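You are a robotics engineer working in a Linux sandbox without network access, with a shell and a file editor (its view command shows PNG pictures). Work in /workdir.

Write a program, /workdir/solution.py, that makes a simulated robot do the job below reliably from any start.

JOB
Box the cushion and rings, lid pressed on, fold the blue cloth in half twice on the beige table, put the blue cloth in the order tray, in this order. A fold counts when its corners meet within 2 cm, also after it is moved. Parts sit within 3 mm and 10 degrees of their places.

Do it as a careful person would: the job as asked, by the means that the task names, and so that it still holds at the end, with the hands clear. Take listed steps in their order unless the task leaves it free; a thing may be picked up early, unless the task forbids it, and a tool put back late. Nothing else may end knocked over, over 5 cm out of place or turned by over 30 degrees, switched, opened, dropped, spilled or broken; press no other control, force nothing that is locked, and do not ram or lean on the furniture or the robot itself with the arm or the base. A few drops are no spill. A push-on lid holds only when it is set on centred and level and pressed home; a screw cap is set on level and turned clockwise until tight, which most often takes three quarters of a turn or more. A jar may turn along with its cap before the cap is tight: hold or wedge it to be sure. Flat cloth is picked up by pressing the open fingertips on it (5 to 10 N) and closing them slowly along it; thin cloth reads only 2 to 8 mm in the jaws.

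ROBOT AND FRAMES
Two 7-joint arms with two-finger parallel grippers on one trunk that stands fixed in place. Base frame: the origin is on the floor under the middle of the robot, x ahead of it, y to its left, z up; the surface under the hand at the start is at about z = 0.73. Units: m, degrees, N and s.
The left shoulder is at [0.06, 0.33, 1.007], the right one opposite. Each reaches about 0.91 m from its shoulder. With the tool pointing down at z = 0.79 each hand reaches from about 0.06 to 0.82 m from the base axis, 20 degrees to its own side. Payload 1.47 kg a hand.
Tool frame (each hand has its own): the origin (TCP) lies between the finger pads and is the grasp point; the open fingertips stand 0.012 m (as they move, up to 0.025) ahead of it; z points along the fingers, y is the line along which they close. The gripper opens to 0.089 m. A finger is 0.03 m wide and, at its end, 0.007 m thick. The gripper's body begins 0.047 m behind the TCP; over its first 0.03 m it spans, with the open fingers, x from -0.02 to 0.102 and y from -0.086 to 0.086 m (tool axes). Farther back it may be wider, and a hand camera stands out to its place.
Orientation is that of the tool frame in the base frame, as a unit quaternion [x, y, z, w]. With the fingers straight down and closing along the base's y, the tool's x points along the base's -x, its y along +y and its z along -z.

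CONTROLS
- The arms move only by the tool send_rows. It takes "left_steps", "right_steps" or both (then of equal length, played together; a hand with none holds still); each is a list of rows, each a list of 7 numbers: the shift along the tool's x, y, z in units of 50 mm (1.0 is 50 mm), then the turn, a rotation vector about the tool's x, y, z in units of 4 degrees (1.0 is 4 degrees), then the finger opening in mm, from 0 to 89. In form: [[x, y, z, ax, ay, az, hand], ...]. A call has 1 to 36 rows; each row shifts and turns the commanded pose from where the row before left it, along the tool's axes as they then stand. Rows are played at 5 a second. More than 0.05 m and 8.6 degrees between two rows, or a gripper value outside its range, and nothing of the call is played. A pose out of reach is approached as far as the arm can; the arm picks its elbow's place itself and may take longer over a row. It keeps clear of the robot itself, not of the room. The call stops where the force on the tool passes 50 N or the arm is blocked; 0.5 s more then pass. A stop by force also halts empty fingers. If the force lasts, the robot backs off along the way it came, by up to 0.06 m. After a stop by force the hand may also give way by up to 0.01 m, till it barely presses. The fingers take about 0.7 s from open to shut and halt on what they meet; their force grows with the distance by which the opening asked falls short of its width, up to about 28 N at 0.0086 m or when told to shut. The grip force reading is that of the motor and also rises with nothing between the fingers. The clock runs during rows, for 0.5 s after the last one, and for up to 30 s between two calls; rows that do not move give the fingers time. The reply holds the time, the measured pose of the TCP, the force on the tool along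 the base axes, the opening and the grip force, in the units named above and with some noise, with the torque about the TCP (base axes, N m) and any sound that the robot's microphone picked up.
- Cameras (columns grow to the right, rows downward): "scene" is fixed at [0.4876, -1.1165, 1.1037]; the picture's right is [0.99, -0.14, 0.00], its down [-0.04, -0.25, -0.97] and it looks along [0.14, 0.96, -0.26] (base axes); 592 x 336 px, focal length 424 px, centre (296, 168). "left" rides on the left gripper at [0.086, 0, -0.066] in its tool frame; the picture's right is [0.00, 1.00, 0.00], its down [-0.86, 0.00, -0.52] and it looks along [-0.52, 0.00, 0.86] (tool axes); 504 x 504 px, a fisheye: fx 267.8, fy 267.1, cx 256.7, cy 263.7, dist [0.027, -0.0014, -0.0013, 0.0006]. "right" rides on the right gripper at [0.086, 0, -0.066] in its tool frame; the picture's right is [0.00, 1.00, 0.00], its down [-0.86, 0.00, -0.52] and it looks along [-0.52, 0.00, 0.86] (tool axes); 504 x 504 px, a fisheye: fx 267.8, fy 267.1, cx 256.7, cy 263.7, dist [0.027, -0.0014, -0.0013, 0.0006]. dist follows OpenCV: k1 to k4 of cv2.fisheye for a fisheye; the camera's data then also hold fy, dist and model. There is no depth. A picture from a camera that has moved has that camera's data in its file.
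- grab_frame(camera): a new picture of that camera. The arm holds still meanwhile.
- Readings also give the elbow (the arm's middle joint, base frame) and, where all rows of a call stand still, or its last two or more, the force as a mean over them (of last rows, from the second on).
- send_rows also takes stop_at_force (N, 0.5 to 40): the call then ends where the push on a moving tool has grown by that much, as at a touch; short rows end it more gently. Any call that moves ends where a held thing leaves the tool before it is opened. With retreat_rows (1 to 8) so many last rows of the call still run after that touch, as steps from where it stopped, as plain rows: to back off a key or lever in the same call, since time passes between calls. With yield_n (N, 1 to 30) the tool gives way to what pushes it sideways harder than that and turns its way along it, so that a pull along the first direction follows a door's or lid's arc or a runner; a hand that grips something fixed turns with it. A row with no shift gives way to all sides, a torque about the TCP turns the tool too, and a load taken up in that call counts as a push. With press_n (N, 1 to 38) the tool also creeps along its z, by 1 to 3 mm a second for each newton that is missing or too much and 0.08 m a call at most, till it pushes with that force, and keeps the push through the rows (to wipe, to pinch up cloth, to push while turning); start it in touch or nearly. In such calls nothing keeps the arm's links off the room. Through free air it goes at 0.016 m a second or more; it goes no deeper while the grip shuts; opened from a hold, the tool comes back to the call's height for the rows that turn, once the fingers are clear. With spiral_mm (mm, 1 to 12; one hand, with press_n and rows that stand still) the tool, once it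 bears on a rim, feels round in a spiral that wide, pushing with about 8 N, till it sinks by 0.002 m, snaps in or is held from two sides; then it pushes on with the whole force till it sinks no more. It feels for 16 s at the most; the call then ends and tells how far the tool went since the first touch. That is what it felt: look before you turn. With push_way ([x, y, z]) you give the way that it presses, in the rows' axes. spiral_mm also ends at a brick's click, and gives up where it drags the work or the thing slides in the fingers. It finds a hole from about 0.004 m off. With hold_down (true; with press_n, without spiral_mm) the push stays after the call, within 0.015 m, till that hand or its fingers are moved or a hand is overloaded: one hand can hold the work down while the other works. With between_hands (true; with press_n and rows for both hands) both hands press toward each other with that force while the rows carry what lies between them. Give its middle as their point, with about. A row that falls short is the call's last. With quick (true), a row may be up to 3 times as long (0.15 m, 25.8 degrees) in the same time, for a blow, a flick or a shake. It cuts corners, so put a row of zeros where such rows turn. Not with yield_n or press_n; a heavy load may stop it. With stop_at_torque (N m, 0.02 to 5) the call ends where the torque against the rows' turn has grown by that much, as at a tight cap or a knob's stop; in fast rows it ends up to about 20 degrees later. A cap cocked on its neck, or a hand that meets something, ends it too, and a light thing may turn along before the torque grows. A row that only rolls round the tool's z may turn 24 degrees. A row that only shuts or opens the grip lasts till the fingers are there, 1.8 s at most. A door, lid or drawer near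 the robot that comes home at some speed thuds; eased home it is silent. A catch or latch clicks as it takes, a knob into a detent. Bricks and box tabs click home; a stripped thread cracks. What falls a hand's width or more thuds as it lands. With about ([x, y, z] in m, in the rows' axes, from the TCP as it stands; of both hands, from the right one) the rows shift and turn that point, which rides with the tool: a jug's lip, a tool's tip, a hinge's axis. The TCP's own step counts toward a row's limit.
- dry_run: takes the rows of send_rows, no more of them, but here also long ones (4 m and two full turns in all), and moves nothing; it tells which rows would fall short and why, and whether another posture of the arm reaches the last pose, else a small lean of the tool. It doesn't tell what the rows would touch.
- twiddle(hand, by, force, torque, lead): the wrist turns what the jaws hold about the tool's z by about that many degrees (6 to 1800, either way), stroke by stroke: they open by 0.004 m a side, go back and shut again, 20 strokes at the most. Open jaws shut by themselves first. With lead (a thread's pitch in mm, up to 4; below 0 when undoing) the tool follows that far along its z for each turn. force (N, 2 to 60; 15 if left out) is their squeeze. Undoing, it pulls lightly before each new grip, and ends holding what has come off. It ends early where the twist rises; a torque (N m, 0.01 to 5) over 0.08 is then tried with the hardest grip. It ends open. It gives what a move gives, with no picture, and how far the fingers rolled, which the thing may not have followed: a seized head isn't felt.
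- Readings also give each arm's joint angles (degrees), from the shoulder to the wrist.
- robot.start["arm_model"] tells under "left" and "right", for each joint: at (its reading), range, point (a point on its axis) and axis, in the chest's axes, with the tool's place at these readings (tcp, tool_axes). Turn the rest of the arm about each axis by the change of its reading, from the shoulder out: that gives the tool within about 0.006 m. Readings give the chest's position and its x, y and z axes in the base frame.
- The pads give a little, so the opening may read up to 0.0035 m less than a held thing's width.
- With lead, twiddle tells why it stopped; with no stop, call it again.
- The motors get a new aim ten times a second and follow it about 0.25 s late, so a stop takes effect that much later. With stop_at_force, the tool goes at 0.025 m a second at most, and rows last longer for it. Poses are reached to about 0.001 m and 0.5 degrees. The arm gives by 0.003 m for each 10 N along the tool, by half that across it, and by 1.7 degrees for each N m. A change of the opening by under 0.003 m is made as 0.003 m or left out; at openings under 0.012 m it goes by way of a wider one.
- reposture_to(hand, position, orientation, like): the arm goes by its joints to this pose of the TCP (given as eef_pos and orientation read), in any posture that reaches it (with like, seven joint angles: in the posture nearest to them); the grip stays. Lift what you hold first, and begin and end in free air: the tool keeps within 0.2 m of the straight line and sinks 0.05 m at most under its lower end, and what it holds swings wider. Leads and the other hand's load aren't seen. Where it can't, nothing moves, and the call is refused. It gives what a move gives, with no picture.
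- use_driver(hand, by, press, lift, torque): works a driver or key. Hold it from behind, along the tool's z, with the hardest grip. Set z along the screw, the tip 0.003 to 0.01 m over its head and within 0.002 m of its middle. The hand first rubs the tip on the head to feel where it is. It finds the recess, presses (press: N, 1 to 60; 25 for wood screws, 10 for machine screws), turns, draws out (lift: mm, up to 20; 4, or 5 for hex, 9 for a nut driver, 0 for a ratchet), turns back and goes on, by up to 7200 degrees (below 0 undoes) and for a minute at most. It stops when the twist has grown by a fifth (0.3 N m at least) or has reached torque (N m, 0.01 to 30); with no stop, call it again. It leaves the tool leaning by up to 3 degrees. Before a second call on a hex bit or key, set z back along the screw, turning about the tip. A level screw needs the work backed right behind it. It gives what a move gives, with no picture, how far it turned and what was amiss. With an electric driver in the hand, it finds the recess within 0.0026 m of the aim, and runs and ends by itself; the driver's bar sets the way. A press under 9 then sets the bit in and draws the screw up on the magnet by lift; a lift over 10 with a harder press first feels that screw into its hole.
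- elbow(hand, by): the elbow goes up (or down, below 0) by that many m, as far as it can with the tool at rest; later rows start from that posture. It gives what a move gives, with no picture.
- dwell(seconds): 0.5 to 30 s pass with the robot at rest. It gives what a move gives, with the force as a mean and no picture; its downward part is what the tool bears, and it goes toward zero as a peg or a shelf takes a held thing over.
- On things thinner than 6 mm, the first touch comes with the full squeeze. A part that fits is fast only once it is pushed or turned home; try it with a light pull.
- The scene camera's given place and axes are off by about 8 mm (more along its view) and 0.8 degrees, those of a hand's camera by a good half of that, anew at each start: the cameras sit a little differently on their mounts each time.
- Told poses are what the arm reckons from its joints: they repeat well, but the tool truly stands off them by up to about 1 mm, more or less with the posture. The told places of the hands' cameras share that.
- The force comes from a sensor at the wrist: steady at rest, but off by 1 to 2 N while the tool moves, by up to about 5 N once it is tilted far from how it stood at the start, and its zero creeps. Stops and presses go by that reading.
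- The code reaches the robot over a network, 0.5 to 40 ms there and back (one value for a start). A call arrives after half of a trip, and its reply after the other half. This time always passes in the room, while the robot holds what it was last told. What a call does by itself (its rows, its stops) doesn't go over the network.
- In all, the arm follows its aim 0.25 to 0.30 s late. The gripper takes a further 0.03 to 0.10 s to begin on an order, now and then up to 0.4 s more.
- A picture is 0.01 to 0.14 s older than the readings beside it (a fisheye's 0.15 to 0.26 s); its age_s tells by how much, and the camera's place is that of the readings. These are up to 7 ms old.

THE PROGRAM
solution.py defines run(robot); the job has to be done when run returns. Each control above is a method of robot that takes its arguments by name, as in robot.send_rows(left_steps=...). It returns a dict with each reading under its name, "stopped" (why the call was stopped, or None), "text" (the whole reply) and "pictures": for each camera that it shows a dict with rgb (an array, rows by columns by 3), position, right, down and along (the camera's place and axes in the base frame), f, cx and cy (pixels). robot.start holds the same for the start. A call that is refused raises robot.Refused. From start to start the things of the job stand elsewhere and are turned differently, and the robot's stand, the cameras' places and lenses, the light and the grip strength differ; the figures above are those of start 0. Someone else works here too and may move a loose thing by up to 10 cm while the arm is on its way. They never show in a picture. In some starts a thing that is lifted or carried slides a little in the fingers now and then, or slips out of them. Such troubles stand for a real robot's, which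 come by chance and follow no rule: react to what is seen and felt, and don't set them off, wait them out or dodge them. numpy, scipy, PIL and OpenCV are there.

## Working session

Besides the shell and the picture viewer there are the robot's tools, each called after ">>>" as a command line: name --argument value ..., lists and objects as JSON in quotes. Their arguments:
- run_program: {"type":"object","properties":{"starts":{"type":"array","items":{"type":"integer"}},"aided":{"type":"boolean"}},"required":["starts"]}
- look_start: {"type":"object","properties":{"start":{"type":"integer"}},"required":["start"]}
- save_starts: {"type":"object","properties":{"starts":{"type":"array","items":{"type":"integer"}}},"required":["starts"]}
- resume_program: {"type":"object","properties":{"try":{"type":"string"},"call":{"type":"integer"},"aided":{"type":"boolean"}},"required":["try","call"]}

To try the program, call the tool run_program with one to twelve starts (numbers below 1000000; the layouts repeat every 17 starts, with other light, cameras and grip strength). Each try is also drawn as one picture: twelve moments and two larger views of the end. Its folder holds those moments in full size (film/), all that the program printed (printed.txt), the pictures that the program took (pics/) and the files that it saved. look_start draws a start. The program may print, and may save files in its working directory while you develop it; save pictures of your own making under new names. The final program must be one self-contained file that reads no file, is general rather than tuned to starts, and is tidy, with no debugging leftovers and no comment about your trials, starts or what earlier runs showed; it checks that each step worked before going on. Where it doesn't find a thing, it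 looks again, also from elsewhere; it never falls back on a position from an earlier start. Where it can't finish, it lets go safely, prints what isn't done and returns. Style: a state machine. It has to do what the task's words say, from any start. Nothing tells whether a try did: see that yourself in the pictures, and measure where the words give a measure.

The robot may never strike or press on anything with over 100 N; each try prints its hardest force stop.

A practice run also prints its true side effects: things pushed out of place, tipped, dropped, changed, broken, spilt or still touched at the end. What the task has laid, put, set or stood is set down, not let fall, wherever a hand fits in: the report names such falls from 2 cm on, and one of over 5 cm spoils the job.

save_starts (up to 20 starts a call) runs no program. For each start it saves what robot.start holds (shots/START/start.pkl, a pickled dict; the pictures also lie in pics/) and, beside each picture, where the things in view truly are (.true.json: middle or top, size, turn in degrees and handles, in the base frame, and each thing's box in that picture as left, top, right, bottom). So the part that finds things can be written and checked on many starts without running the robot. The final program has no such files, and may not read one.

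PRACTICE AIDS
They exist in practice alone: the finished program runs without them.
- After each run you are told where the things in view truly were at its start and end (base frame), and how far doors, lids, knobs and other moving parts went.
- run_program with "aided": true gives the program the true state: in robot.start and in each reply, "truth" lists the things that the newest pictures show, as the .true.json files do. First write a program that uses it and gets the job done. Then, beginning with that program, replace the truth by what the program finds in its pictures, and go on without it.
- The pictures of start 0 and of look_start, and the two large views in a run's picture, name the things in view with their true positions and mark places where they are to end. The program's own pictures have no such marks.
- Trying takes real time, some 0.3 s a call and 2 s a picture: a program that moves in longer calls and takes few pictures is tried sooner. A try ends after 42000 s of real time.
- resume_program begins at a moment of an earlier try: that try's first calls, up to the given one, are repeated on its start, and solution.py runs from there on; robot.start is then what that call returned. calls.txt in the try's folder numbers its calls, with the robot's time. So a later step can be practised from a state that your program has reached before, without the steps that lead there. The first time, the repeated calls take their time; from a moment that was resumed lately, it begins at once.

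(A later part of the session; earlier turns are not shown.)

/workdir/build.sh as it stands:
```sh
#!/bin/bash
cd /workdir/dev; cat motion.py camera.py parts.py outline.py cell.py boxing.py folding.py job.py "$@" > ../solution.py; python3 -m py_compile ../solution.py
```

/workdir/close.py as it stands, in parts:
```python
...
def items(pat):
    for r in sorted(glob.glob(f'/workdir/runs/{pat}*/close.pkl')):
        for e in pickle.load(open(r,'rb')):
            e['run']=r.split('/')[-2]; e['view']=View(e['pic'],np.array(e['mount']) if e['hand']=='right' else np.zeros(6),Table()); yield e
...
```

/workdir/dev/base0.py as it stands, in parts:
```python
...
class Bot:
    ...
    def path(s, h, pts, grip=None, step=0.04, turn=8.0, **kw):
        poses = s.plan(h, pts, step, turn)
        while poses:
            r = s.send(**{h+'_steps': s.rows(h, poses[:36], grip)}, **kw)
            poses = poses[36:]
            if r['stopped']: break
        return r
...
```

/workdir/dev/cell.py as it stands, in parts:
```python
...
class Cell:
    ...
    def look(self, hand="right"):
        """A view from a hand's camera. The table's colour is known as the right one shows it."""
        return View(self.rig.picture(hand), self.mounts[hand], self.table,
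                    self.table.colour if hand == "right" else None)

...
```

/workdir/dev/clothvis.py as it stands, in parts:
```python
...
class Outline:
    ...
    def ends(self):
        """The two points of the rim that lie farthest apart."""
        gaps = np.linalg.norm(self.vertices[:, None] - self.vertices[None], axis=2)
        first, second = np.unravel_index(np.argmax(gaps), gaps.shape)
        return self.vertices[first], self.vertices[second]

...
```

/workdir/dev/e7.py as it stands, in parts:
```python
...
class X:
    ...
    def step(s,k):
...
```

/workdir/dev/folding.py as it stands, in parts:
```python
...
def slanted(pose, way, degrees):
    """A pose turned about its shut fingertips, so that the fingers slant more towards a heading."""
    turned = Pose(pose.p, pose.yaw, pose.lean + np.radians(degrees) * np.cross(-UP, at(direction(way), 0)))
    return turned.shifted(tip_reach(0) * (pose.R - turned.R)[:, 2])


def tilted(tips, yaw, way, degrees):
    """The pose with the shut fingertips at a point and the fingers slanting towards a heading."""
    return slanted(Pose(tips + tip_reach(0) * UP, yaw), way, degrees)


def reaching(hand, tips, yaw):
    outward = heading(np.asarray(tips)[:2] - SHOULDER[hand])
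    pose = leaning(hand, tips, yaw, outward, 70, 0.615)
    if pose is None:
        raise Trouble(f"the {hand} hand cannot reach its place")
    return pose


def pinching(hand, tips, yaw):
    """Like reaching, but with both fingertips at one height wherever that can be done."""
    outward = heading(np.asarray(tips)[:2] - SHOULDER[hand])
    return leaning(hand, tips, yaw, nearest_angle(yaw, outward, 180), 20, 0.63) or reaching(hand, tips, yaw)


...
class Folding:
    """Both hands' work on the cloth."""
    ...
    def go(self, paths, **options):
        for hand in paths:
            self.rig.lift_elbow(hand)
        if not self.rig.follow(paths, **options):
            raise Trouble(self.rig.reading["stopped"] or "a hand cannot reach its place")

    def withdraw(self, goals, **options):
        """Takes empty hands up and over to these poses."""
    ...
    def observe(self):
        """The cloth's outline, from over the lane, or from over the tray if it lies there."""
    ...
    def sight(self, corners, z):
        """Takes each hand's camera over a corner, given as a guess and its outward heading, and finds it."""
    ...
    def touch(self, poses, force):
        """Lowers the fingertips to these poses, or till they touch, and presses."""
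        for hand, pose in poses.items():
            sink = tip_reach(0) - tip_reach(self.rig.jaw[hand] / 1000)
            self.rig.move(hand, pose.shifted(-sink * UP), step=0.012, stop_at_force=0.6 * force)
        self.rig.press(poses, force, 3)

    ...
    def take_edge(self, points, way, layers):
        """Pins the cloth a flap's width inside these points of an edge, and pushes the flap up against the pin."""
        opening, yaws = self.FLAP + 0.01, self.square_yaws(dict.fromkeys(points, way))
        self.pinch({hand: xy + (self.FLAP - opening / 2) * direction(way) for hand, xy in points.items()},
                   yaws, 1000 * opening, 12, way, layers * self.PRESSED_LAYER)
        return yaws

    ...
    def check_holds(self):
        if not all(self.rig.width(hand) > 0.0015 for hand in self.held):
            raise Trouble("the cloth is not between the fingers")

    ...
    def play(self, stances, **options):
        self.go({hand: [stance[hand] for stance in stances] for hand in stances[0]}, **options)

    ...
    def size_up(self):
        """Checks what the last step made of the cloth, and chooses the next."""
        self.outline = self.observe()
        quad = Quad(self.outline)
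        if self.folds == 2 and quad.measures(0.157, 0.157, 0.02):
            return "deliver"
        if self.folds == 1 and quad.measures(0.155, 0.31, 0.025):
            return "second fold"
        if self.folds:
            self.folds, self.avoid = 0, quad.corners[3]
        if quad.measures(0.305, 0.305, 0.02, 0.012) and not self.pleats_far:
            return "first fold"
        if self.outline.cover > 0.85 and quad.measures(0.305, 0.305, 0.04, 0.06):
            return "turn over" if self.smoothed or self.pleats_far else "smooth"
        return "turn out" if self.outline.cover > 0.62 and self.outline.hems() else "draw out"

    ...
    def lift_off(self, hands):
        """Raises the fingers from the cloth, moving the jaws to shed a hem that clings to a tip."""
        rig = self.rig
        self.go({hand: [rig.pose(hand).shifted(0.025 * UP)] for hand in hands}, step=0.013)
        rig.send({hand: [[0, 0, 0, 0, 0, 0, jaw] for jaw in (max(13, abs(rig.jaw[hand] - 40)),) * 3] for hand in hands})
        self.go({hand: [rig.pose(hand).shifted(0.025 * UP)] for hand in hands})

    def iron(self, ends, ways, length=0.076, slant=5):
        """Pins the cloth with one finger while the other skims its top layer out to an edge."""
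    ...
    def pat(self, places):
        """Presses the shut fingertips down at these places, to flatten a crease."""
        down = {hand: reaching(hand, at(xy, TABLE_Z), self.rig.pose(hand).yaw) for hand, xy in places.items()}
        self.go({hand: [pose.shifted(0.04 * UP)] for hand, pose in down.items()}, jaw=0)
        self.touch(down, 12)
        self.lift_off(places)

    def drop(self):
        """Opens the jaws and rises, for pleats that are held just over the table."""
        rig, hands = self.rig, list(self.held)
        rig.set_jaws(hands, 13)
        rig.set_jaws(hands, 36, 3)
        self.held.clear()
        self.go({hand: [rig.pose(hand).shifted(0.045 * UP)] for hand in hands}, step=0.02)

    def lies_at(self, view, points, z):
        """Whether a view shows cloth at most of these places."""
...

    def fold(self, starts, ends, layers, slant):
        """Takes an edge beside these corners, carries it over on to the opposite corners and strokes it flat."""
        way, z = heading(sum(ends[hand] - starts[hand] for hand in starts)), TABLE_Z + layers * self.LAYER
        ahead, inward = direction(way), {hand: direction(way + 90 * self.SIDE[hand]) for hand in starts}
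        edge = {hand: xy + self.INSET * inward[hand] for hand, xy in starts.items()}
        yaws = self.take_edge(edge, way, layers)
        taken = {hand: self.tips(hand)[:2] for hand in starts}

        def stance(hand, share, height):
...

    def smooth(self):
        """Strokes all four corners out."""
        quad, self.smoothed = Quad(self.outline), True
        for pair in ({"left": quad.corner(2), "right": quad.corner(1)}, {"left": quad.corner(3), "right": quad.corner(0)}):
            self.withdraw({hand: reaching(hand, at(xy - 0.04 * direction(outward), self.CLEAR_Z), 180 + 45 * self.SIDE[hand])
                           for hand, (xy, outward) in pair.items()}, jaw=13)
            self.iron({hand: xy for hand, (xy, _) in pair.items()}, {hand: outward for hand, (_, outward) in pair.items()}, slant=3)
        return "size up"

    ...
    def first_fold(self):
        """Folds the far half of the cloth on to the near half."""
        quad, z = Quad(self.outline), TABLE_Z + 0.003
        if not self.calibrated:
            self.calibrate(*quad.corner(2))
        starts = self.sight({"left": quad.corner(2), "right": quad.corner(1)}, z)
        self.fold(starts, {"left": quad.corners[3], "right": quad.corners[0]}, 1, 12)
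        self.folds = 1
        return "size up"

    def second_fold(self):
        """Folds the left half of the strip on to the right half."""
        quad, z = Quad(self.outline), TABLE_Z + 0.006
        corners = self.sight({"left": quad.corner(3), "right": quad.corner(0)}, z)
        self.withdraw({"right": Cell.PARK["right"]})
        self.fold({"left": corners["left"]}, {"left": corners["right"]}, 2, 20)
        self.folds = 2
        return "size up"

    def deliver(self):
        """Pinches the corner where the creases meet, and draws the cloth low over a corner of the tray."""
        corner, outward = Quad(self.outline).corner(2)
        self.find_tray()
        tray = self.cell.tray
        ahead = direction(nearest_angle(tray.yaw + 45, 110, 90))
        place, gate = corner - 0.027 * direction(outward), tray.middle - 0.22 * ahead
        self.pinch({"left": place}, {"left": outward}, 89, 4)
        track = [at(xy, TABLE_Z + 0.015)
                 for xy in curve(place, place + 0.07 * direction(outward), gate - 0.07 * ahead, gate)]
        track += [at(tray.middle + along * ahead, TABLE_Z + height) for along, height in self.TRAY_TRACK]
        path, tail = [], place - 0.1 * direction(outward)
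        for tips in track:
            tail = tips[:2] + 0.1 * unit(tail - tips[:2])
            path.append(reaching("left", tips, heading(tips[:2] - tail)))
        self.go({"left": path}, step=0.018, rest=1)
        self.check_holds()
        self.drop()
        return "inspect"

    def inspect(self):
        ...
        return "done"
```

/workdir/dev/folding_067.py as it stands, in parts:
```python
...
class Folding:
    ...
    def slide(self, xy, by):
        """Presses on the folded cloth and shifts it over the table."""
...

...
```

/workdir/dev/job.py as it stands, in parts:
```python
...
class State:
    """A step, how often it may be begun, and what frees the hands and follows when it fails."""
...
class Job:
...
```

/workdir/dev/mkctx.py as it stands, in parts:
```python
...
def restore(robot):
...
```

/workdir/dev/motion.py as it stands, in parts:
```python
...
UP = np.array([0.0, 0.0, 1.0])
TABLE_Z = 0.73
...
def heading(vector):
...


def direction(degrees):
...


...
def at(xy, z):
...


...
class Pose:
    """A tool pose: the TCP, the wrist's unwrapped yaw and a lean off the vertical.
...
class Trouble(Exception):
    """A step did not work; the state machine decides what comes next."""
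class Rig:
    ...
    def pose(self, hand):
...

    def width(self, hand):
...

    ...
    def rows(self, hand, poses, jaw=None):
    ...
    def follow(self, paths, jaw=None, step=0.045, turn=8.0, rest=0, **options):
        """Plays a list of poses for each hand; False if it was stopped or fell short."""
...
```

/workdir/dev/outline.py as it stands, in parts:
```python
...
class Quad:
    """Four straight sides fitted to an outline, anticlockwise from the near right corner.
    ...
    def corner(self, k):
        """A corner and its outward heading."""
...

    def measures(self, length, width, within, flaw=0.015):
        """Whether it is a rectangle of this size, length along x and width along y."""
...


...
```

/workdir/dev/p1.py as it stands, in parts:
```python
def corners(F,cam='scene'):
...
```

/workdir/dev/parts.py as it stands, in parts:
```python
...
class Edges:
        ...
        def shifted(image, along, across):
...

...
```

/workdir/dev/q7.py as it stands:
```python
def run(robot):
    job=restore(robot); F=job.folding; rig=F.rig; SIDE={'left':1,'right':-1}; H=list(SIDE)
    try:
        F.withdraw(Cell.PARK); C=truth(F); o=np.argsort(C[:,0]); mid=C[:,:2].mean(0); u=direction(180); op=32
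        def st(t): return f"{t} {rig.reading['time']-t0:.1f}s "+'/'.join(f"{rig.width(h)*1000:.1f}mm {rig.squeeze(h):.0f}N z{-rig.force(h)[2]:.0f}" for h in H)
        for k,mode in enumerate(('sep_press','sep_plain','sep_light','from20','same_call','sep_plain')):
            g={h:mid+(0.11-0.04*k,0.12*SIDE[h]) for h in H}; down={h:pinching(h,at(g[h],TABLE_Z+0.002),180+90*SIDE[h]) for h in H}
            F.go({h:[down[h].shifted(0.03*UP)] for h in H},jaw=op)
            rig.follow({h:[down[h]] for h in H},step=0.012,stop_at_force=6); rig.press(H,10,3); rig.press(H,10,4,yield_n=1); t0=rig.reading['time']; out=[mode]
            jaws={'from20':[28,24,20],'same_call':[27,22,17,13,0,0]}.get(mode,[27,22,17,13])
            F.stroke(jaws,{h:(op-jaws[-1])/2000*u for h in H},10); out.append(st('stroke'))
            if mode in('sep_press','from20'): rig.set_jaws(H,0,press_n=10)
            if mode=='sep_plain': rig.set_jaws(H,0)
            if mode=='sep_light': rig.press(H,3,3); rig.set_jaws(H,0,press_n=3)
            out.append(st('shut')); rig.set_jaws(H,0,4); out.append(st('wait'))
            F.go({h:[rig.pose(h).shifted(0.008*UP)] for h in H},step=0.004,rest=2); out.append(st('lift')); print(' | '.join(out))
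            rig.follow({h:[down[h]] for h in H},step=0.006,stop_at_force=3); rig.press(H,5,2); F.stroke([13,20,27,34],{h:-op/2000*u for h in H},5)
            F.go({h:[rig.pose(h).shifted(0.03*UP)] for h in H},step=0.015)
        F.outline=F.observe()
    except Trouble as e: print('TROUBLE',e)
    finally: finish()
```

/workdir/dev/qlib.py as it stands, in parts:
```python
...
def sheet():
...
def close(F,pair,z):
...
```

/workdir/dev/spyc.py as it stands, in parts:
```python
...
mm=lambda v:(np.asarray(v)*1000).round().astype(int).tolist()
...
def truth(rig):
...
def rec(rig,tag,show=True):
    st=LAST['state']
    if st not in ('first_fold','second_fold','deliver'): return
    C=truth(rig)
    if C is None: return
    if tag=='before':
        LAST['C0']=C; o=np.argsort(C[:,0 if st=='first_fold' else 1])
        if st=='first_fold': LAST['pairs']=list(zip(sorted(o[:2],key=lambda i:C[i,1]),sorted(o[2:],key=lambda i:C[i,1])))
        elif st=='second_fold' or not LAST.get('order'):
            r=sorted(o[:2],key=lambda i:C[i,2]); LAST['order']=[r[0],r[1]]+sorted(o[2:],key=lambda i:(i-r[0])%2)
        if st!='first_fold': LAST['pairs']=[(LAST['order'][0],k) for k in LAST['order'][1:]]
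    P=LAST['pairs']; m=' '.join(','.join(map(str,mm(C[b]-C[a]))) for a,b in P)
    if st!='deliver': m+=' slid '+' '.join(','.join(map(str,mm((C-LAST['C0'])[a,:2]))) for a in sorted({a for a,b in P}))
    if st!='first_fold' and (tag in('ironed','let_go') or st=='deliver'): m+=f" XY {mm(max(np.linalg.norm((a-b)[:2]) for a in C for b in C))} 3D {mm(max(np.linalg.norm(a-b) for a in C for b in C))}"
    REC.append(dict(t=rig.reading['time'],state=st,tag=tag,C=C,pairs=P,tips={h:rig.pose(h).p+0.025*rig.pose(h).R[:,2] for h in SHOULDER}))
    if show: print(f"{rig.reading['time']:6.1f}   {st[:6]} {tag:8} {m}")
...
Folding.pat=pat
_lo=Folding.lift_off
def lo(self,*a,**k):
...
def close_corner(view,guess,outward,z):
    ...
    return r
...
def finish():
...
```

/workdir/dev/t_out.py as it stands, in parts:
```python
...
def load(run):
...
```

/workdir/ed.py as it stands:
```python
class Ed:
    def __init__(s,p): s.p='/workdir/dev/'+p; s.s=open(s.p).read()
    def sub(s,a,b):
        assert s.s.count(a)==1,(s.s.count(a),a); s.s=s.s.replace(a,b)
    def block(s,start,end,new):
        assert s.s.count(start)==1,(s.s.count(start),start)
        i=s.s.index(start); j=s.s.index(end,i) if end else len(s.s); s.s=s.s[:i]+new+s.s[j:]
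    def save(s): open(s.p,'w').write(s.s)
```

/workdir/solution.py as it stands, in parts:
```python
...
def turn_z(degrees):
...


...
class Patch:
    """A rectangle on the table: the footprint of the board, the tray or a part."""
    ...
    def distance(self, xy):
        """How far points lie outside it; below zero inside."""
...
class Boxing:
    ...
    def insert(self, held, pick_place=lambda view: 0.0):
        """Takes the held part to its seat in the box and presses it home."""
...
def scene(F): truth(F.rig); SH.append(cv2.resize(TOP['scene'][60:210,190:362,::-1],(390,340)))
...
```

```bash
cd /workdir
python3 - <<'EOF'
import glob,re,cv2,numpy as np
ims=[]
for d in sorted(glob.glob('runs/080_start*'))+sorted(glob.glob('runs/07[4-9]_start*')):
    try: L=open(d+'/log.txt').read()
    except: continue
    for m in re.finditer(r'second ironed.*\n(?:(?!second fold|first fold|trouble).*\n){0,4}?.*observe top(\d+)',L):
        f=f"{d}/top{int(m.group(1)):02d}.png"; im=cv2.imread(f)
        if im is None: continue
        b=(im[...,0].astype(int)-im[...,2]>40); ys,xs=np.nonzero(b); cy,cx=int(np.median(ys)),int(np.median(xs))
        im=cv2.copyMakeBorder(im,150,150,150,150,0)[cy+150-110:cy+150+110,cx+150-110:cx+150+110].copy()
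        im=cv2.convertScaleAbs(im,alpha=130/im.mean()); cv2.putText(im,d[5:8]+'_'+d.split('start')[1],(2,14),0,0.5,(0,255,255),1); ims.append(im)
ims=ims[:18]
while len(ims)%6: ims.append(np.zeros_like(ims[0]))
top=np.vstack([np.hstack(ims[i:i+6]) for i in range(0,len(ims),6)])
s=cv2.imread(glob.glob('runs/084_*/sheet.png')[0])[:340,:1170]; s=cv2.resize(s,(1320,384))
cv2.imwrite('v/a.png',np.vstack([top,s]))
EOF
```

```text
(no output)
```

View /workdir/v/a.png

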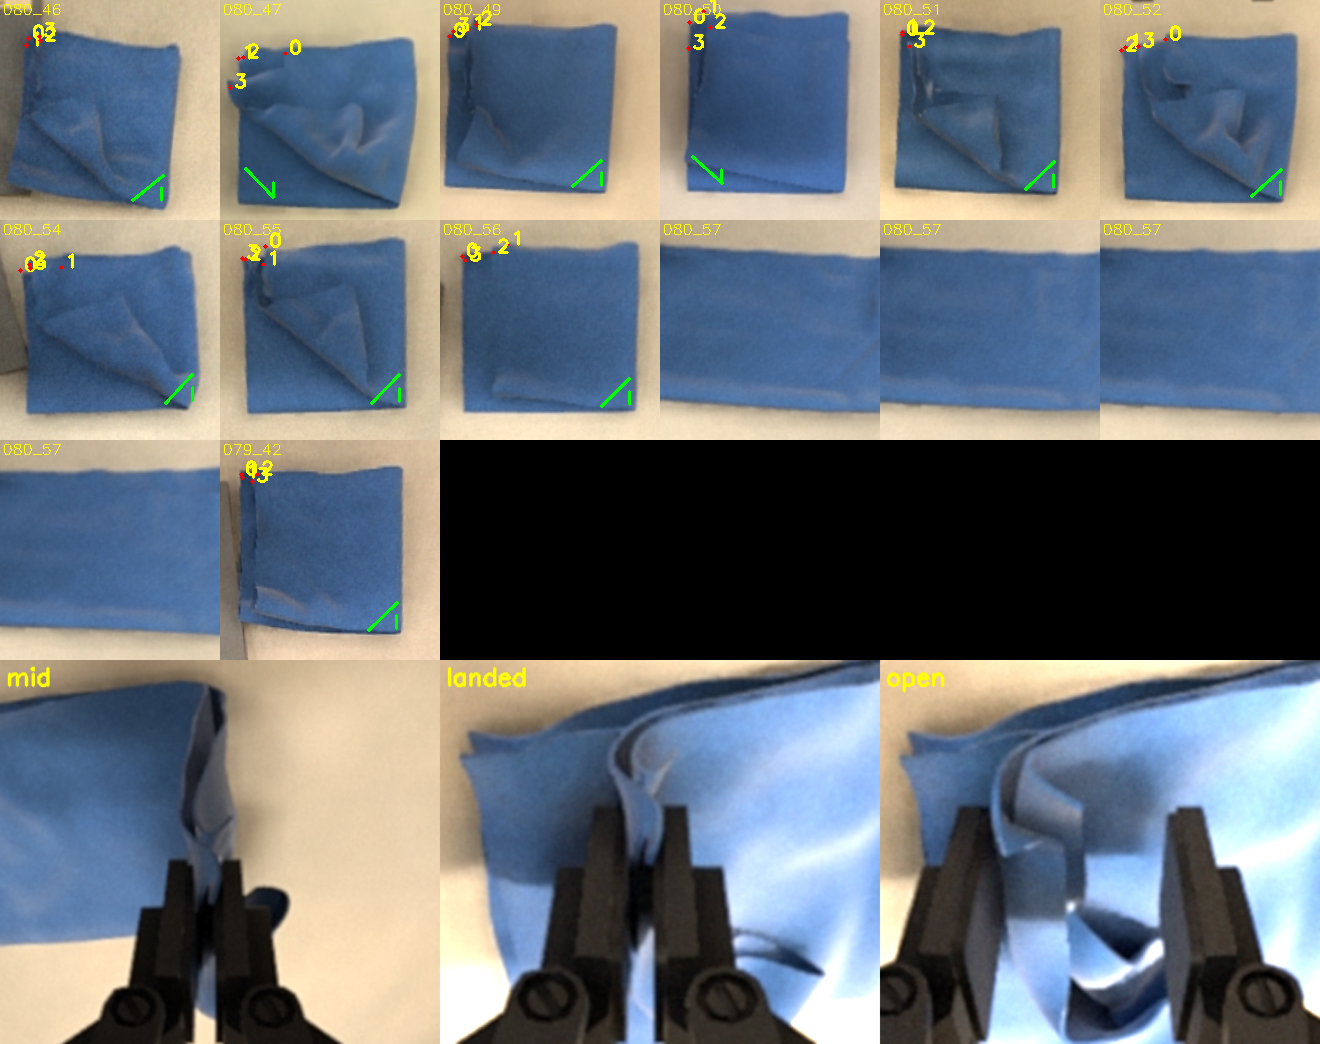

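```bash
cd /workdir
python3 - <<'EOF'
import cv2,glob,pickle,numpy as np
f=sorted(glob.glob('runs/087_start37/film/*'))
print(f)
ims=[cv2.imread(x) for x in f]; print(ims[0].shape)
s=pickle.load(open('shots/0/start.pkl','rb')); m=s['arm_model']['right']
for j in m['joints'] if isinstance(m,dict) and 'joints' in m else m.items(): print(j)
cv2.imwrite('v/a.png',np.hstack([cv2.resize(ims[i],None,fx=640/ims[i].shape[1],fy=640/ims[i].shape[1]) for i in (2,3)]))
EOF
cat dev/cell.py | sed -n 1,80p
```

```text
['runs/087_start37/film/00_0s.png', 'runs/087_start37/film/01_47s.png', 'runs/087_start37/film/02_96s.png', 'runs/087_start37/film/03_152s.png', 'runs/087_start37/film/04_249s.png', 'runs/087_start37/film/05_387s.png', 'runs/087_start37/film/06_459s.png', 'runs/087_start37/film/07_483s.png', 'runs/087_start37/film/08_534s.png', 'runs/087_start37/film/09_556s.png', 'runs/087_start37/film/10_605s.png', 'runs/087_start37/film/11_621s.png']
(400, 640, 3)
('at', [75.04, -27.08, -61.06, 122.92, -24.69, 72.6, -155.36])
('range', [[-175.0, 175.0], [-116.0, 118.0], [-175.0, 175.0], [-3.0, 181.0], [-175.0, 175.0], [-95.0, 178.0], [-175.0, 175.0]])
('point', [[0.06, -0.33, 0.0], [0.06, -0.33, 0.0], [0.0256, -0.4589, 0.2609], [0.0758, -0.4489, 0.2724], [0.4054, -0.3329, 0.2373], [0.4054, -0.3329, 0.2373], [0.4744, -0.3012, 0.1403]])
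('axis', [[0.0, 0.0, 1.0], [-0.9661, 0.2582, 0.0], [-0.1175, -0.4398, 0.8904], [-0.2663, 0.8777, 0.3984], [0.867, 0.3988, -0.2989], [-0.4179, 0.9085, -0.0002], [0.0001, -0.0001, -1.0]])
('slides', [False, False, False, False, False, False, False])
('tcp', [0.4744, -0.3012, -0.0095])
('tool_axes', [[-1.0, -0.0011, -0.0001], [-0.0011, 1.0, -0.0001], [0.0001, -0.0001, -1.0]])


# --------------------------------------------------------------------------
# The work cell: the arms, their cameras and what stands fixed
# --------------------------------------------------------------------------

class Cell:
    TRAVEL_Z = TABLE_Z + 0.105
    PARK = {"left": Pose((0.40, 0.34, 1.03), 180), "right": Pose((0.42, -0.33, 1.03), 180)}

    def __init__(self, robot):
        self.rig = Rig(robot)
        self.mounts = {hand: np.zeros(6) for hand in SHOULDER}
        self.table = Table()
        self.board = None
        self.tray = None

    def look(self, hand="right"):
        """A view from a hand's camera. The table's colour is known as the right one shows it."""
        return View(self.rig.picture(hand), self.mounts[hand], self.table,
                    self.table.colour if hand == "right" else None)

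    def rise(self, hand):
        """Lifts an empty hand straight up to a safe height."""
        for _ in range(3):
            now = self.rig.pose(hand)
            if now.p[2] > self.TRAVEL_Z - 0.003 or self.rig.move(hand, now.at_height(self.TRAVEL_Z), step=0.02):
                return

    def travel(self, hand, goal, jaw=None):
        """Goes up to a safe height, across, and down to the goal."""
        now = self.rig.pose(hand)
        path = [now.at_height(self.TRAVEL_Z)] if now.p[2] < self.TRAVEL_Z - 0.003 else []
        path += [goal.at_height(self.TRAVEL_Z)] if goal.p[2] < self.TRAVEL_Z else []
        if not self.rig.move(hand, *path, goal, jaw=jaw, rest=2):
            raise Trouble(self.rig.reading["stopped"] or f"the {hand} hand cannot reach its place")

    def look_from(self, pose):
        self.travel("right", pose)
        return self.look()
```

View /workdir/v/a.png

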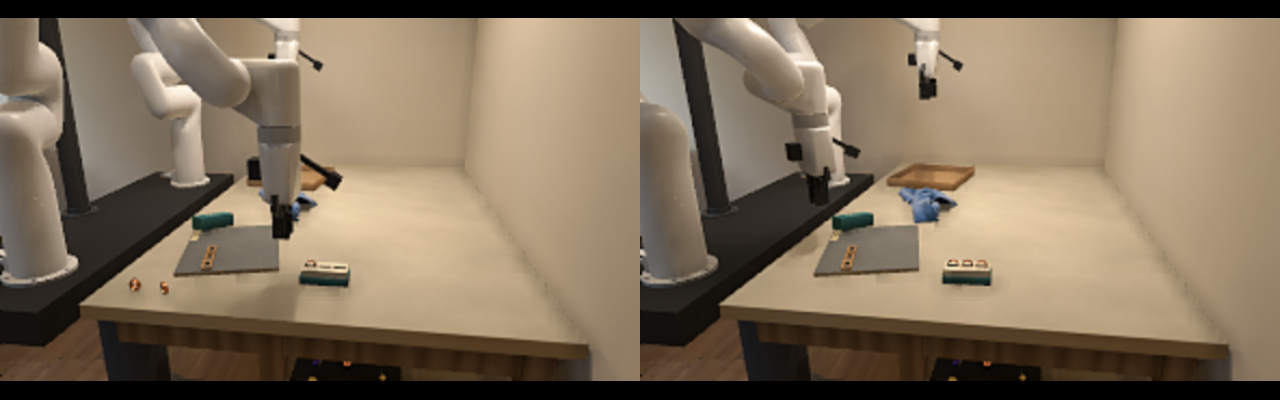

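```bash
cd /workdir && cat > dev/n1.py <<'EOF'
def run(robot):
    job=Job(robot); rig=job.cell.rig; z=0.86; said=[]
    def scan(tag,mid,axis,yaws,leans,ways=None):
        def poses(sep):
            return {h:tilted(at(np.array(mid)+s*sep/2*direction(axis),z),yaws[h],axis+90+90*s,leans[h]) for h,s in (('left',-1),('right',1))}
        P=poses(0.30)
        if not rig.follow({h:[P[h]] for h in P},jaw=40): print(tag,'cannot start',rig.reading['stopped']); return
        seps=np.arange(0.24,0.059,-0.01)
        r=robot.dry_run(**{h+'_steps':[[float(v) for v in row] for row in rig.rows(h,[poses(s)[h] for s in seps])] for h in P})
        t={k:v for k,v in r.items() if 'short' in k}
        print(tag,mid,leans,str(t)[:260] if t else 'all fine')
    rig.follow({'left':[Pose((0.35,0.3,0.95),60)],'right':[Pose((0.5,-0.2,0.95),180)]})
    rig.follow({'left':[Pose((0.30,0.2,0.9),0)],'right':[Pose((0.56,-0.1,0.9),180)]})
    for mid in ((0.44,0.13),(0.44,-0.11)):
        for leans in ((0,0),(0,15),(0,30),(10,20)):
            scan('A',mid,0,{'left':0,'right':180},dict(zip(('left','right'),leans)))
    rig.follow({'left':[Pose((0.35,0.1,0.95),60)],'right':[Pose((0.5,-0.25,0.95),180)]})
    rig.follow({'left':[Pose((0.45,0.2,0.9),270)],'right':[Pose((0.45,-0.2,0.9),90)]})
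    for mid in ((0.62,0.0),(0.38,0.0)):
        for leans in ((0,0),(0,15),(10,10)):
            scan('C',mid,-90,{'left':270,'right':90},dict(zip(('left','right'),leans)))
EOF
./build.sh n1.py
```

```text
(no output)
```

>>> run_program --starts '[0]'

```text
start 0: the program ran to its end; ended at 40 s after 29 calls; force stops 0; side effects: none; picture: runs/088_start0/film.png
truly, at the start (base frame, m): ring box middle [0.346, -0.172, 0.746], turned 132.0 degrees; ring cushion middle [0.556, -0.238, 0.742], turned -166.0 degrees; copper ring middle [0.394, -0.297, 0.75], turned -97.0 degrees; copper ring middle [0.593, -0.387, 0.741], turned 5.0 degrees; copper ring middle [0.251, -0.288, 0.741], turned -143.0 degrees; ring box lid middle [0.422, -0.386, 0.754], turned 14.0 degrees; blue cloth middle [0.414, 0.066, 0.751], its own corners [[0.482, 0.007, 0.731], [0.414, 0.086, 0.731], [0.319, 0.152, 0.731], [0.475, 0.034, 0.736]], 18% lying open; beige table top [0.596, 0.052, 0.73], turned 90.0 degrees; order tray top [0.431, 0.35, 0.734], turned -103.0 degrees; grey work board middle [0.366, -0.298, 0.737], turned -90.0 degrees; order tray middle [0.431, 0.35, 0.744], turned -103.0 degrees
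truly, at the end (base frame, m): ring box middle [0.346, -0.172, 0.746], turned 132.0 degrees; ring cushion middle [0.556, -0.238, 0.742], turned -166.0 degrees; copper ring middle [0.394, -0.297, 0.75], turned -97.0 degrees; copper ring middle [0.593, -0.387, 0.741], turned 5.0 degrees; copper ring middle [0.251, -0.288, 0.741], turned -143.0 degrees; ring box lid middle [0.422, -0.386, 0.754], turned 14.0 degrees; blue cloth middle [0.414, 0.066, 0.751], its own corners [[0.482, 0.007, 0.731], [0.414, 0.086, 0.731], [0.319, 0.152, 0.731], [0.475, 0.034, 0.736]], 18% lying open; beige table top [0.596, 0.052, 0.73], turned 90.0 degrees; order tray top [0.431, 0.35, 0.734], turned -103.0 degrees; grey work board middle [0.366, -0.298, 0.737], turned -90.0 degrees; order tray middle [0.431, 0.35, 0.744], turned -103.0 degrees
A (0.44, 0.13) {'left': 0, 'right': 0} {'left hand would fall short': 'row 10 (row 10: the arm would meet the other arm; short by 0.004 m and 0.0 degrees; another posture of the arm reaches the last pose)'}
A cannot start None
A cannot start None
A cannot start None
A (0.44, -0.11) {'left': 0, 'right': 0} all fine
A (0.44, -0.11) {'left': 0, 'right': 15} all fine
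A (0.44, -0.11) {'left': 0, 'right': 30} all fine
A (0.44, -0.11) {'left': 10, 'right': 20} all fine
C (0.62, 0.0) {'left': 0, 'right': 0} all fine
C (0.62, 0.0) {'left': 0, 'right': 15} all fine
C (0.62, 0.0) {'left': 10, 'right': 10} all fine
C (0.38, 0.0) {'left': 0, 'right': 0} all fine
C (0.38, 0.0) {'left': 0, 'right': 15} all fine
C (0.38, 0.0) {'left': 10, 'right': 10} all fine
```

```bash
cd /workdir && cat > dev/n1.py <<'EOF'
def run(robot):
    job=Job(robot); rig=job.cell.rig; z=0.80
    def scan(tag,R,ry,rl,L,ly,ll):
        if not rig.follow({'right':[tilted(at(R,z),ry,*rl)]},jaw=40): print(tag,R,rl,'cannot start',[k+str(v) for k,v in rig.reading.items() if 'reach' in k]); return
        home=rig.pose('left'); goal=tilted(at(L,z),ly,*ll); ds=np.arange(0.15,-0.051,-0.01)
        back=direction(90) if tag=='A' else direction(90)
        r=robot.dry_run(left_steps=[[float(v) for v in row] for row in rig.rows('left',[goal.shifted(at(d*back,0)) for d in ds])])
        t=[v for k,v in r.items() if 'short' in k]
        import re
        print(tag,'R',R,rl,'L',L,ll,('stops %d mm before: '%(1000*ds[int(re.findall(r'\d+',t[0])[0])-1])+t[0][t[0].index(':')+2:][:45]) if t else 'all fine')
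    rig.follow({'left':[Pose((0.35,0.36,0.95),60)],'right':[Pose((0.5,-0.2,0.95),180)]})
    rig.follow({'left':[Pose((0.36,0.36,0.88),0)]})
    for y in (0.13,-0.11):
        for rl in ((180,0),(180,15),(180,30),(90,25),(135,35)):
            scan('A',(0.48,y),180,rl,(0.37,y),0,(0,0))
    rig.follow({'left':[Pose((0.45,0.36,0.9),270)],'right':[Pose((0.45,-0.2,0.9),90)]})
    for x in (0.62,0.38):
        for rl in ((90,0),(90,15),(90,30)):
            scan('C',(x,-0.055),90,rl,(x,0.055),270,(0,0))
EOF
./build.sh n1.py
```

```text
(no output)
```

>>> run_program --starts '[0]'

```text
start 0: the program ran to its end; ended at 38 s after 35 calls; force stops 0; side effects: none; picture: runs/089_start0/film.png
truly, at the start (base frame, m): ring box middle [0.346, -0.172, 0.746], turned 132.0 degrees; ring cushion middle [0.556, -0.238, 0.742], turned -166.0 degrees; copper ring middle [0.394, -0.297, 0.75], turned -97.0 degrees; copper ring middle [0.593, -0.387, 0.741], turned 5.0 degrees; copper ring middle [0.251, -0.288, 0.741], turned -143.0 degrees; ring box lid middle [0.422, -0.386, 0.754], turned 14.0 degrees; blue cloth middle [0.414, 0.066, 0.751], its own corners [[0.482, 0.007, 0.731], [0.414, 0.086, 0.731], [0.319, 0.152, 0.731], [0.475, 0.034, 0.736]], 18% lying open; beige table top [0.596, 0.052, 0.73], turned 90.0 degrees; order tray top [0.431, 0.35, 0.734], turned -103.0 degrees; grey work board middle [0.366, -0.298, 0.737], turned -90.0 degrees; order tray middle [0.431, 0.35, 0.744], turned -103.0 degrees
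truly, at the end (base frame, m): ring box middle [0.346, -0.172, 0.746], turned 132.0 degrees; ring cushion middle [0.556, -0.238, 0.742], turned -166.0 degrees; copper ring middle [0.394, -0.297, 0.75], turned -97.0 degrees; copper ring middle [0.593, -0.387, 0.741], turned 5.0 degrees; copper ring middle [0.251, -0.288, 0.741], turned -143.0 degrees; ring box lid middle [0.422, -0.386, 0.754], turned 14.0 degrees; blue cloth middle [0.414, 0.066, 0.751], its own corners [[0.482, 0.007, 0.731], [0.414, 0.086, 0.731], [0.319, 0.152, 0.731], [0.475, 0.034, 0.736]], 18% lying open; beige table top [0.596, 0.052, 0.73], turned 90.0 degrees; order tray top [0.431, 0.35, 0.734], turned -103.0 degrees; order tray middle [0.431, 0.35, 0.744], turned -103.0 degrees; grey work board middle [0.366, -0.298, 0.737], turned -90.0 degrees; black work board middle [0.636, -0.243, 0.516], turned -90.0 degrees; purple bead middle [0.574, -0.338, 0.521], turned -90.0 degrees
A R (0.48, 0.13) (180, 0) L (0.37, 0.13) (0, 0) stops 29 mm before: the arm would meet the other arm; short by 0.
A R (0.48, 0.13) (180, 15) L (0.37, 0.13) (0, 0) all fine
A R (0.48, 0.13) (180, 30) L (0.37, 0.13) (0, 0) all fine
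A R (0.48, 0.13) (90, 25) L (0.37, 0.13) (0, 0) stops -40 mm before: the arm would meet the other arm; short by 0.
A R (0.48, 0.13) (135, 35) L (0.37, 0.13) (0, 0) all fine
A R (0.48, -0.11) (180, 0) L (0.37, -0.11) (0, 0) stops 59 mm before: the arm would meet the other arm; short by 0.
A R (0.48, -0.11) (180, 15) L (0.37, -0.11) (0, 0) all fine
A R (0.48, -0.11) (180, 30) L (0.37, -0.11) (0, 0) all fine
A R (0.48, -0.11) (90, 25) L (0.37, -0.11) (0, 0) stops -10 mm before: the arm would meet the other arm; short by 0.
A R (0.48, -0.11) (135, 35) L (0.37, -0.11) (0, 0) all fine
C R (0.62, -0.055) (90, 0) L (0.62, 0.055) (0, 0) stops -40 mm before: the arm would meet the other arm; short by 0.
C R (0.62, -0.055) (90, 15) L (0.62, 0.055) (0, 0) all fine
C R (0.62, -0.055) (90, 30) L (0.62, 0.055) (0, 0) all fine
C R (0.38, -0.055) (90, 0) L (0.38, 0.055) (0, 0) stops -40 mm before: the arm would meet the other arm; short by 0.
C R (0.38, -0.055) (90, 15) L (0.38, 0.055) (0, 0) all fine
C R (0.38, -0.055) (90, 30) L (0.38, 0.055) (0, 0) all fine
```

```bash
cd /workdir
./build.sh; cat > dev/t_turn.py <<'EOF'
import sys,json,glob; sys.path.insert(0,'/workdir')
from solution import *
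for n in range(17):
    T=json.load(open(glob.glob(f'shots/{n}/pics/*scene.true.json')[0])); T=T if isinstance(T,list) else T.get('things',T)
    g=lambda s:[t for t in T if t['name']==s][0]
    tr,b,tb=g('order tray'),g('grey work board'),g('beige table')
    c=lambda t:np.array(t.get('centre',t.get('top')))
    tray=Patch(c(tr),0.235,0.235,tr['yaw']); board=Patch(c(b),*b['size'][:2],b['yaw']); x0=c(tb)[0]-tb['size'][1]/2
    l,r=tray.corners[:,1].min(),board.corners[:,1].max(); lane=np.array([max(x0+0.08,0.33),min((l+r)/2,l-0.18)])
    def rim(mid,yaw):
        u=np.linspace(-1,1,11); P=np.vstack([np.c_[u*0.078,0*u+s*0.156] for s in(-1,1)]+[np.c_[0*u+s*0.078,u*0.156] for s in(-1,1)])
        return mid+P@turn_z(yaw)[:2,:2].T
    out=[]
    for sg in (1,-1):
        for cx in (0.09,0.17):
            out.append([round(1000*min(o.distance(rim(lane+(cx,0),sg*a)).min() for a in range(0,91,5))) for o in (board,tray)])
    print(n,'lane',lane.round(2),'gap',round(l-r,2),'tray',tray.middle.round(2),round(tr['yaw']%90),'ccw',out[:2],'cw',out[2:])
EOF
python3 dev/t_turn.py
```

```text
0 lane [0.33 0.02] gap 0.39 tray [0.43 0.35] 77 ccw [[19, 37], [23, 20]] cw [[19, 36], [23, 21]]
1 lane [0.33 0.08] gap 0.42 tray [0.42 0.43] 17 ccw [[36, 49], [40, 72]] cw [[36, 49], [40, 72]]
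2 lane [0.38 0.17] gap 0.4 tray [0.48 0.53] 64 ccw [[33, 35], [27, 26]] cw [[33, 35], [28, 27]]
3 lane [0.33 0.13] gap 0.32 tray [0.38 0.45] 80 ccw [[-22, 13], [-11, 8]] cw [[-25, 13], [-12, 7]]
4 lane [0.33 0.13] gap 0.42 tray [0.43 0.49] 73 ccw [[37, 54], [37, 37]] cw [[37, 54], [37, 37]]
5 lane [0.38 0.15] gap 0.4 tray [0.54 0.47] 4 ccw [[30, 26], [39, 31]] cw [[30, 26], [39, 32]]
6 lane [0.33 0.07] gap 0.37 tray [0.44 0.42] 58 ccw [[14, 20], [14, 13]] cw [[14, 20], [14, 12]]
7 lane [0.33 0.13] gap 0.43 tray [0.44 0.49] 75 ccw [[45, 60], [45, 42]] cw [[45, 60], [44, 43]]
8 lane [0.38 0.11] gap 0.32 tray [0.53 0.44] 67 ccw [[-27, 38], [-32, 10]] cw [[-27, 38], [-32, 10]]
9 lane [0.33 0.06] gap 0.43 tray [0.37 0.4 ] 87 ccw [[50, 41], [59, 40]] cw [[50, 41], [59, 40]]
10 lane [0.33 0.14] gap 0.44 tray [0.38 0.49] 86 ccw [[53, 50], [58, 46]] cw [[53, 50], [58, 46]]
11 lane [0.33 0.07] gap 0.33 tray [0.43 0.38] 82 ccw [[-16, 19], [-17, 8]] cw [[-16, 19], [-19, 8]]
12 lane [ 0.33 -0.08] gap 0.32 tray [0.42 0.26] 64 ccw [[-31, 13], [-18, 8]] cw [[-31, 14], [-20, 10]]
13 lane [0.33 0.17] gap 0.42 tray [0.41 0.53] 68 ccw [[36, 44], [41, 38]] cw [[36, 44], [41, 37]]
14 lane [0.33 0.12] gap 0.39 tray [0.43 0.45] 80 ccw [[22, 38], [22, 24]] cw [[22, 38], [22, 24]]
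15 lane [0.33 0.15] gap 0.46 tray [0.44 0.5 ] 0 ccw [[56, 56], [56, 56]] cw [[56, 56], [56, 56]]
16 lane [0.33 0.16] gap 0.42 tray [0.44 0.5 ] 4 ccw [[43, 43], [38, 49]] cw [[43, 43], [38, 49]]
```

```bash
cd /workdir && grep -n "^class Quad" -A40 dev/outline.py && grep -n "^def close_corner" -A30 dev/outline.py
```

```text
87:class Quad:
88-    """Four straight sides fitted to an outline, anticlockwise from the near right corner.
89-
90-    Its flaw is the greatest distance between it and the outline.
91-    """
92-
93-    def __init__(self, outline):
94-        rim = outline.rim
95-        yaw = nearest_angle(long_side(rim)[3], 0, 90)
96-        marks = [np.argmax(rim @ direction(yaw + turn)) for turn in (225, 315, 45, 135)]
97-        normals, offsets = [], []
98-        for k in range(4):
99-            side = np.roll(rim, -marks[k], 0)[:max(8, (marks[(k + 1) % 4] - marks[k]) % len(rim))]
100-            side = side[len(side) // 12:len(side) - len(side) // 12]
101-            normals.append(np.linalg.svd(side - side.mean(0), full_matrices=False)[2][1])
102-            offsets.append(normals[-1] @ side.mean(0))
103-        self.corners = np.array([np.linalg.lstsq([normals[k - 1], normals[k]], [offsets[k - 1], offsets[k]],
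104-                                                 rcond=None)[0] for k in range(4)])
105-        ends = np.roll(self.corners, -1, 0)
106-        self.middles, self.sides = (self.corners + ends) / 2, np.linalg.norm(ends - self.corners, axis=1)
107-        apart = np.linalg.norm(np.linspace(self.corners, ends, 120).reshape(-1, 1, 2) - rim[::2], axis=2)
108-        self.flaw = max(apart.min(0).max(), apart.min(1).max())
109-
110-    def corner(self, k):
111-        """A corner and its outward heading."""
112-        return self.corners[k], heading(sum(unit(self.corners[k] - self.corners[(k + step) % 4]) for step in (1, 3)))
113-
114-    def measures(self, length, width, within, flaw=0.015):
115-        """Whether it is a rectangle of this size, length along x and width along y."""
116-        return self.flaw < flaw and np.abs(self.sides - (length, width, length, width)).max() < within
117-
118-
119-def close_corner(view, guess, outward, z):
120-    """Where two edges of the cloth meet near a guess, in a view from close by; None if they do not show."""
121-    cell, axes = 0.0005, np.array([direction(outward - 45), direction(outward + 45)])
122-    steps = np.arange(-0.09, 0.05, cell)
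123-    points = guess + steps[:, None, None] * axes[0] + steps[None, :, None] * axes[1]
124-    mask = view.sample(cloth_pixels(view), view.project(np.insert(points, 2, z, axis=2))) > 0.5
125-    mask = largest(ndimage.binary_opening(mask, iterations=2))
126-    cells = np.argwhere(mask)
127-    tip = cells[np.argmax(cells.sum(1))] if len(cells) else np.zeros(2, int)
119:def close_corner(view, guess, outward, z):
120-    """Where two edges of the cloth meet near a guess, in a view from close by; None if they do not show."""
121-    cell, axes = 0.0005, np.array([direction(outward - 45), direction(outward + 45)])
122-    steps = np.arange(-0.09, 0.05, cell)
123-    points = guess + steps[:, None, None] * axes[0] + steps[None, :, None] * axes[1]
124-    mask = view.sample(cloth_pixels(view), view.project(np.insert(points, 2, z, axis=2))) > 0.5
125-    mask = largest(ndimage.binary_opening(mask, iterations=2))
126-    cells = np.argwhere(mask)
127-    tip = cells[np.argmax(cells.sum(1))] if len(cells) else np.zeros(2, int)
128-    if tip.min() < 0.04 / cell or tip.max() > len(steps) - 4:
129-        return None
130-    slopes, offsets = [], []
131-    for image, end in ((mask, tip[1]), (mask.T, tip[0])):
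132-        along = np.arange(max(0, end - round(0.055 / cell)), end - round(0.008 / cell))
133-        edge = len(steps) - 0.5 - np.argmax(image[::-1, along], axis=0)
134-        slope = theilslopes(edge, along)[0]
135-        offset = np.median(edge - slope * along)
136-        if abs(slope) > 0.4 or np.median(np.abs(edge - slope * along - offset)) > 0.002 / cell:
137-            return None
138-        slopes.append(slope)
139-        offsets.append(offset)
140-    return guess + (steps[0] + cell * np.linalg.solve([[1, -slopes[0]], [-slopes[1], 1]], offsets)) @ axes
141-
142-
143-def mount_from_point(views, sightings, z):
144-    """The mounting error that makes a camera's sightings of one point agree."""
145-    pixels = [view.project(at(xy, z)) for view, xy in zip(views, sightings)]
146-    doubt = spread(4, 4, 4, 0.5, 0.5, 0.5)
147-
148-    def misses(trial):
149-        for view in views:
```

```bash
cd /workdir && cp dev/folding.py dev/folding_v4.py && cat > e.py <<'EOF'
from ed import Ed
e=Ed('folding.py')
e.sub('''    def drop(self):''','''    def slide(self, start, yaw, turn, goal):
        """Presses the left hand's open fingers on the cloth, and so turns and slides it on the table."""
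        def pose(xy, share):
            return pinching("left", at(xy, TABLE_Z + 0.001), yaw + share * turn)

        self.withdraw({"left": reaching("left", at(start, self.CLEAR_Z), yaw), "right": Cell.PARK["right"]}, jaw=89)
        self.go({"left": [pose(start, 0).shifted(0.02 * UP)]})
        self.touch({"left": pose(start, 0)}, 8)
        pressed = self.rig.pose("left").p[2] - pose(start, 0).p[2]
        path = [pose((goal[0], start[1]), 0.7), pose(goal, 1)]
        self.go({"left": [step.shifted(pressed * UP) for step in path]}, step=0.01, turn=4, rest=1, press_n=8)
        self.lift_off(["left"])

    def drop(self):''')
e.block('    def fold(self','    def smooth(','''    def fold(self, starts, ends, layers):
        """Takes an edge beside these corners, carries it over on to the opposite corners and strokes it flat."""
        way, z = heading(sum(ends[hand] - starts[hand] for hand in starts)), TABLE_Z + layers * self.LAYER
        ahead, inward = direction(way), {hand: direction(way + 90 * self.SIDE[hand]) for hand in starts}
        edge = {hand: xy + self.INSET * inward[hand] for hand, xy in starts.items()}
        yaws = self.take_edge(edge, way, layers)
        taken = {hand: self.tips(hand)[:2] for hand in starts}

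        def stance(hand, share, height):
            goal = ends[hand] + self.INSET * inward[hand] - self.FLAP * ahead
            tips = at(taken[hand] + share * (goal - taken[hand]), TABLE_Z + height)
            return slanted(reaching(hand, tips, yaws[hand]), way + 180, share * 12)

        def carry(*track):
            self.play([{hand: stance(hand, *point) for hand in starts} for point in track], step=0.018, rest=2)
            self.check_holds()

        def lay_down(edge, way):
            self.drop()
            for aside in (0.034, 0.0)[layers - 1:]:
                self.iron({hand: xy + aside * inward[hand] for hand, xy in edge.items()}, dict.fromkeys(edge, way))

        if layers == 2 and self.rig.width("right") < 0.0035:
            lay_down(edge, way + 180)
            raise Trouble("the lower layer is not between the fingers")
        carry((0.12, 0.05), (0.3, 0.09))
        if layers == 2 and self.lies_at(self.cell.look(), edge["right"] + 0.015 * ahead
                                        + np.outer(np.linspace(-0.015, 0.04, 9), inward["right"]), z):
            carry((0.1, 0.04), (0, 0.018))
            lay_down(edge, way + 180)
            raise Trouble("the lower layer stayed behind")
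        carry((0.5, 0.112), (0.72, 0.093))
        if layers == 1:
            for hand in starts:
                seen = close_corner(self.cell.look(hand), ends[hand], way - 45 * self.SIDE[hand], z)
                ends[hand] = ends[hand] if seen is None else seen
        carry((0.9, 0.052), (1, 0.028), (1, z - TABLE_Z + 0.012))
        lay_down({hand: xy + self.INSET * inward[hand] for hand, xy in ends.items()}, way)
        self.pat({hand: xy + 0.018 * inward[hand] - 0.02 * ahead for hand, xy in ends.items()})

''')
e.sub('''"right": quad.corners[0]}, 1, 12)''','''"right": quad.corners[0]}, 1)''')
e.block('    def second_fold(','    def deliver(','''    def turn_strip(self):
        """Turns the strip to point away from the robot, with its open side to the right."""
        quad = Quad(self.outline)
        along = heading(quad.middles[2] - quad.middles[0])
        goal = self.lane + (0.16, np.clip(-self.lane[1], -0.05, 0.05))
        self.slide(quad.corners.mean(0), along + 90, 180 - along, goal)
        return "size up"

    def second_fold(self):
        """Folds the far half of the strip on to the near half."""
        quad, z = Quad(self.outline), TABLE_Z + 0.006
        end, start = (self.sight({"right": quad.corner(k)}, z)["right"] for k in (0, 1))
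        self.withdraw({hand: reaching(hand, at(quad.middles[1] + (0, 0.09 * side), self.CLEAR_Z), 180 + 90 * side)
                       for hand, side in self.SIDE.items()})
        self.fold({"left": quad.corners[2], "right": start}, {"left": quad.corners[3], "right": end}, 2)
        self.folds = 2
        return "size up"

''')
e.sub('''        if self.folds == 1 and quad.measures(0.155, 0.31, 0.025):
            return "second fold"
''','''        if self.folds == 1 and quad.measures(0.31, 0.155, 0.025):
            return "second fold"
        if self.folds == 1 and quad.measures(0.155, 0.31, 0.025):
            return "turn strip"
''')
e.save()
e=Ed('job.py')
e.sub('''            "second fold"''','''            "turn strip": State(folding.turn_strip, 8, folding.free_hands, "size up"),
            "second fold"''')
e.save()
e=Ed('spyc.py')
e.sub("""o=np.argsort(C[:,0 if st=='first_fold' else 1])""","""o=np.argsort(C[:,0])""")
e.sub("'first_fold','second_fold','deliver'):\n    if hasattr","'first_fold','turn_strip','second_fold','deliver'):\n    if hasattr")
e.sub('''_lo=Folding.lift_off''','''_sl=Folding.slide
def sl(self,start,yaw,turn,goal):
    def rel(a):
        C=truth(self.rig)
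        if C is None: return ''
        P=sorted(((i,j) for i in range(4) for j in range(4) if i!=j and C[i,2]<=C[j,2] and np.linalg.norm(C[i]-C[j])<0.06),key=min)
        return ' '.join(f'{i}{j}:'+','.join(map(str,mm(turn_z(a)@(C[j]-C[i])))) for i,j in P)
    print('       slide before',rel(turn)); _sl(self,start,yaw,turn,goal); print('       slide after ',rel(0))
Folding.slide=sl
_lo=Folding.lift_off''')
e.save()
EOF
python3 e.py
cat > dev/q20.py <<'EOF'
def run(robot):
    job=restore(robot); F=job.folding; rig=F.rig; F.calibrated=True
    try:
        F.outline=F.observe(); top(F); F.turn_strip()
        F.outline=F.observe(); top(F); F.second_fold()
        F.outline=F.observe(); close(F,{"right":Quad(F.outline).corner(0)},0.738); F.outline=F.observe(); top(F,0.12)
        F.deliver()
        try: F.inspect()
        finally: top(F,0.15)
    except Trouble as e: print('TROUBLE',e)
    finally: sheet(); finish()
EOF
grep -n "def restore" -A12 dev/mkctx.py; ./var.sh 0 qlib.py q20.py
```

```text
10:def restore(robot):
11-    sys.stdout=open('log.txt','w',1)
12-    job=Job(robot); cell,F=job.cell,job.folding
13-    p=np.array(robot.grab_frame(camera='scene')['pictures']['scene']['position'])
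14-    c,lane,tm,th,ty,lm=CTX[min(CTX,key=lambda k:np.linalg.norm(p-k))]
15-    cell.mounts['right']=np.array(c[0]); cell.table.colour=np.array(c[1],np.float32); cell.table.corner=np.array(c[2]); cell.board=Patch(*c[3])
16-    cell.tray=Patch(tm,2*th[0],2*th[1],ty); F.lane=np.array([max(c[2][0]+0.08,0.33),lane[1]])
17-    print('CTX',repr(c)); print(f'lane {F.lane} tray {np.array(tm)} {np.array(th)} {ty}')
18-    if lm and robot.start['time']>0: cell.mounts['left']=np.array(lm); F.calibrated=True
19-    return job
20-''')
21-print(len(D))
```

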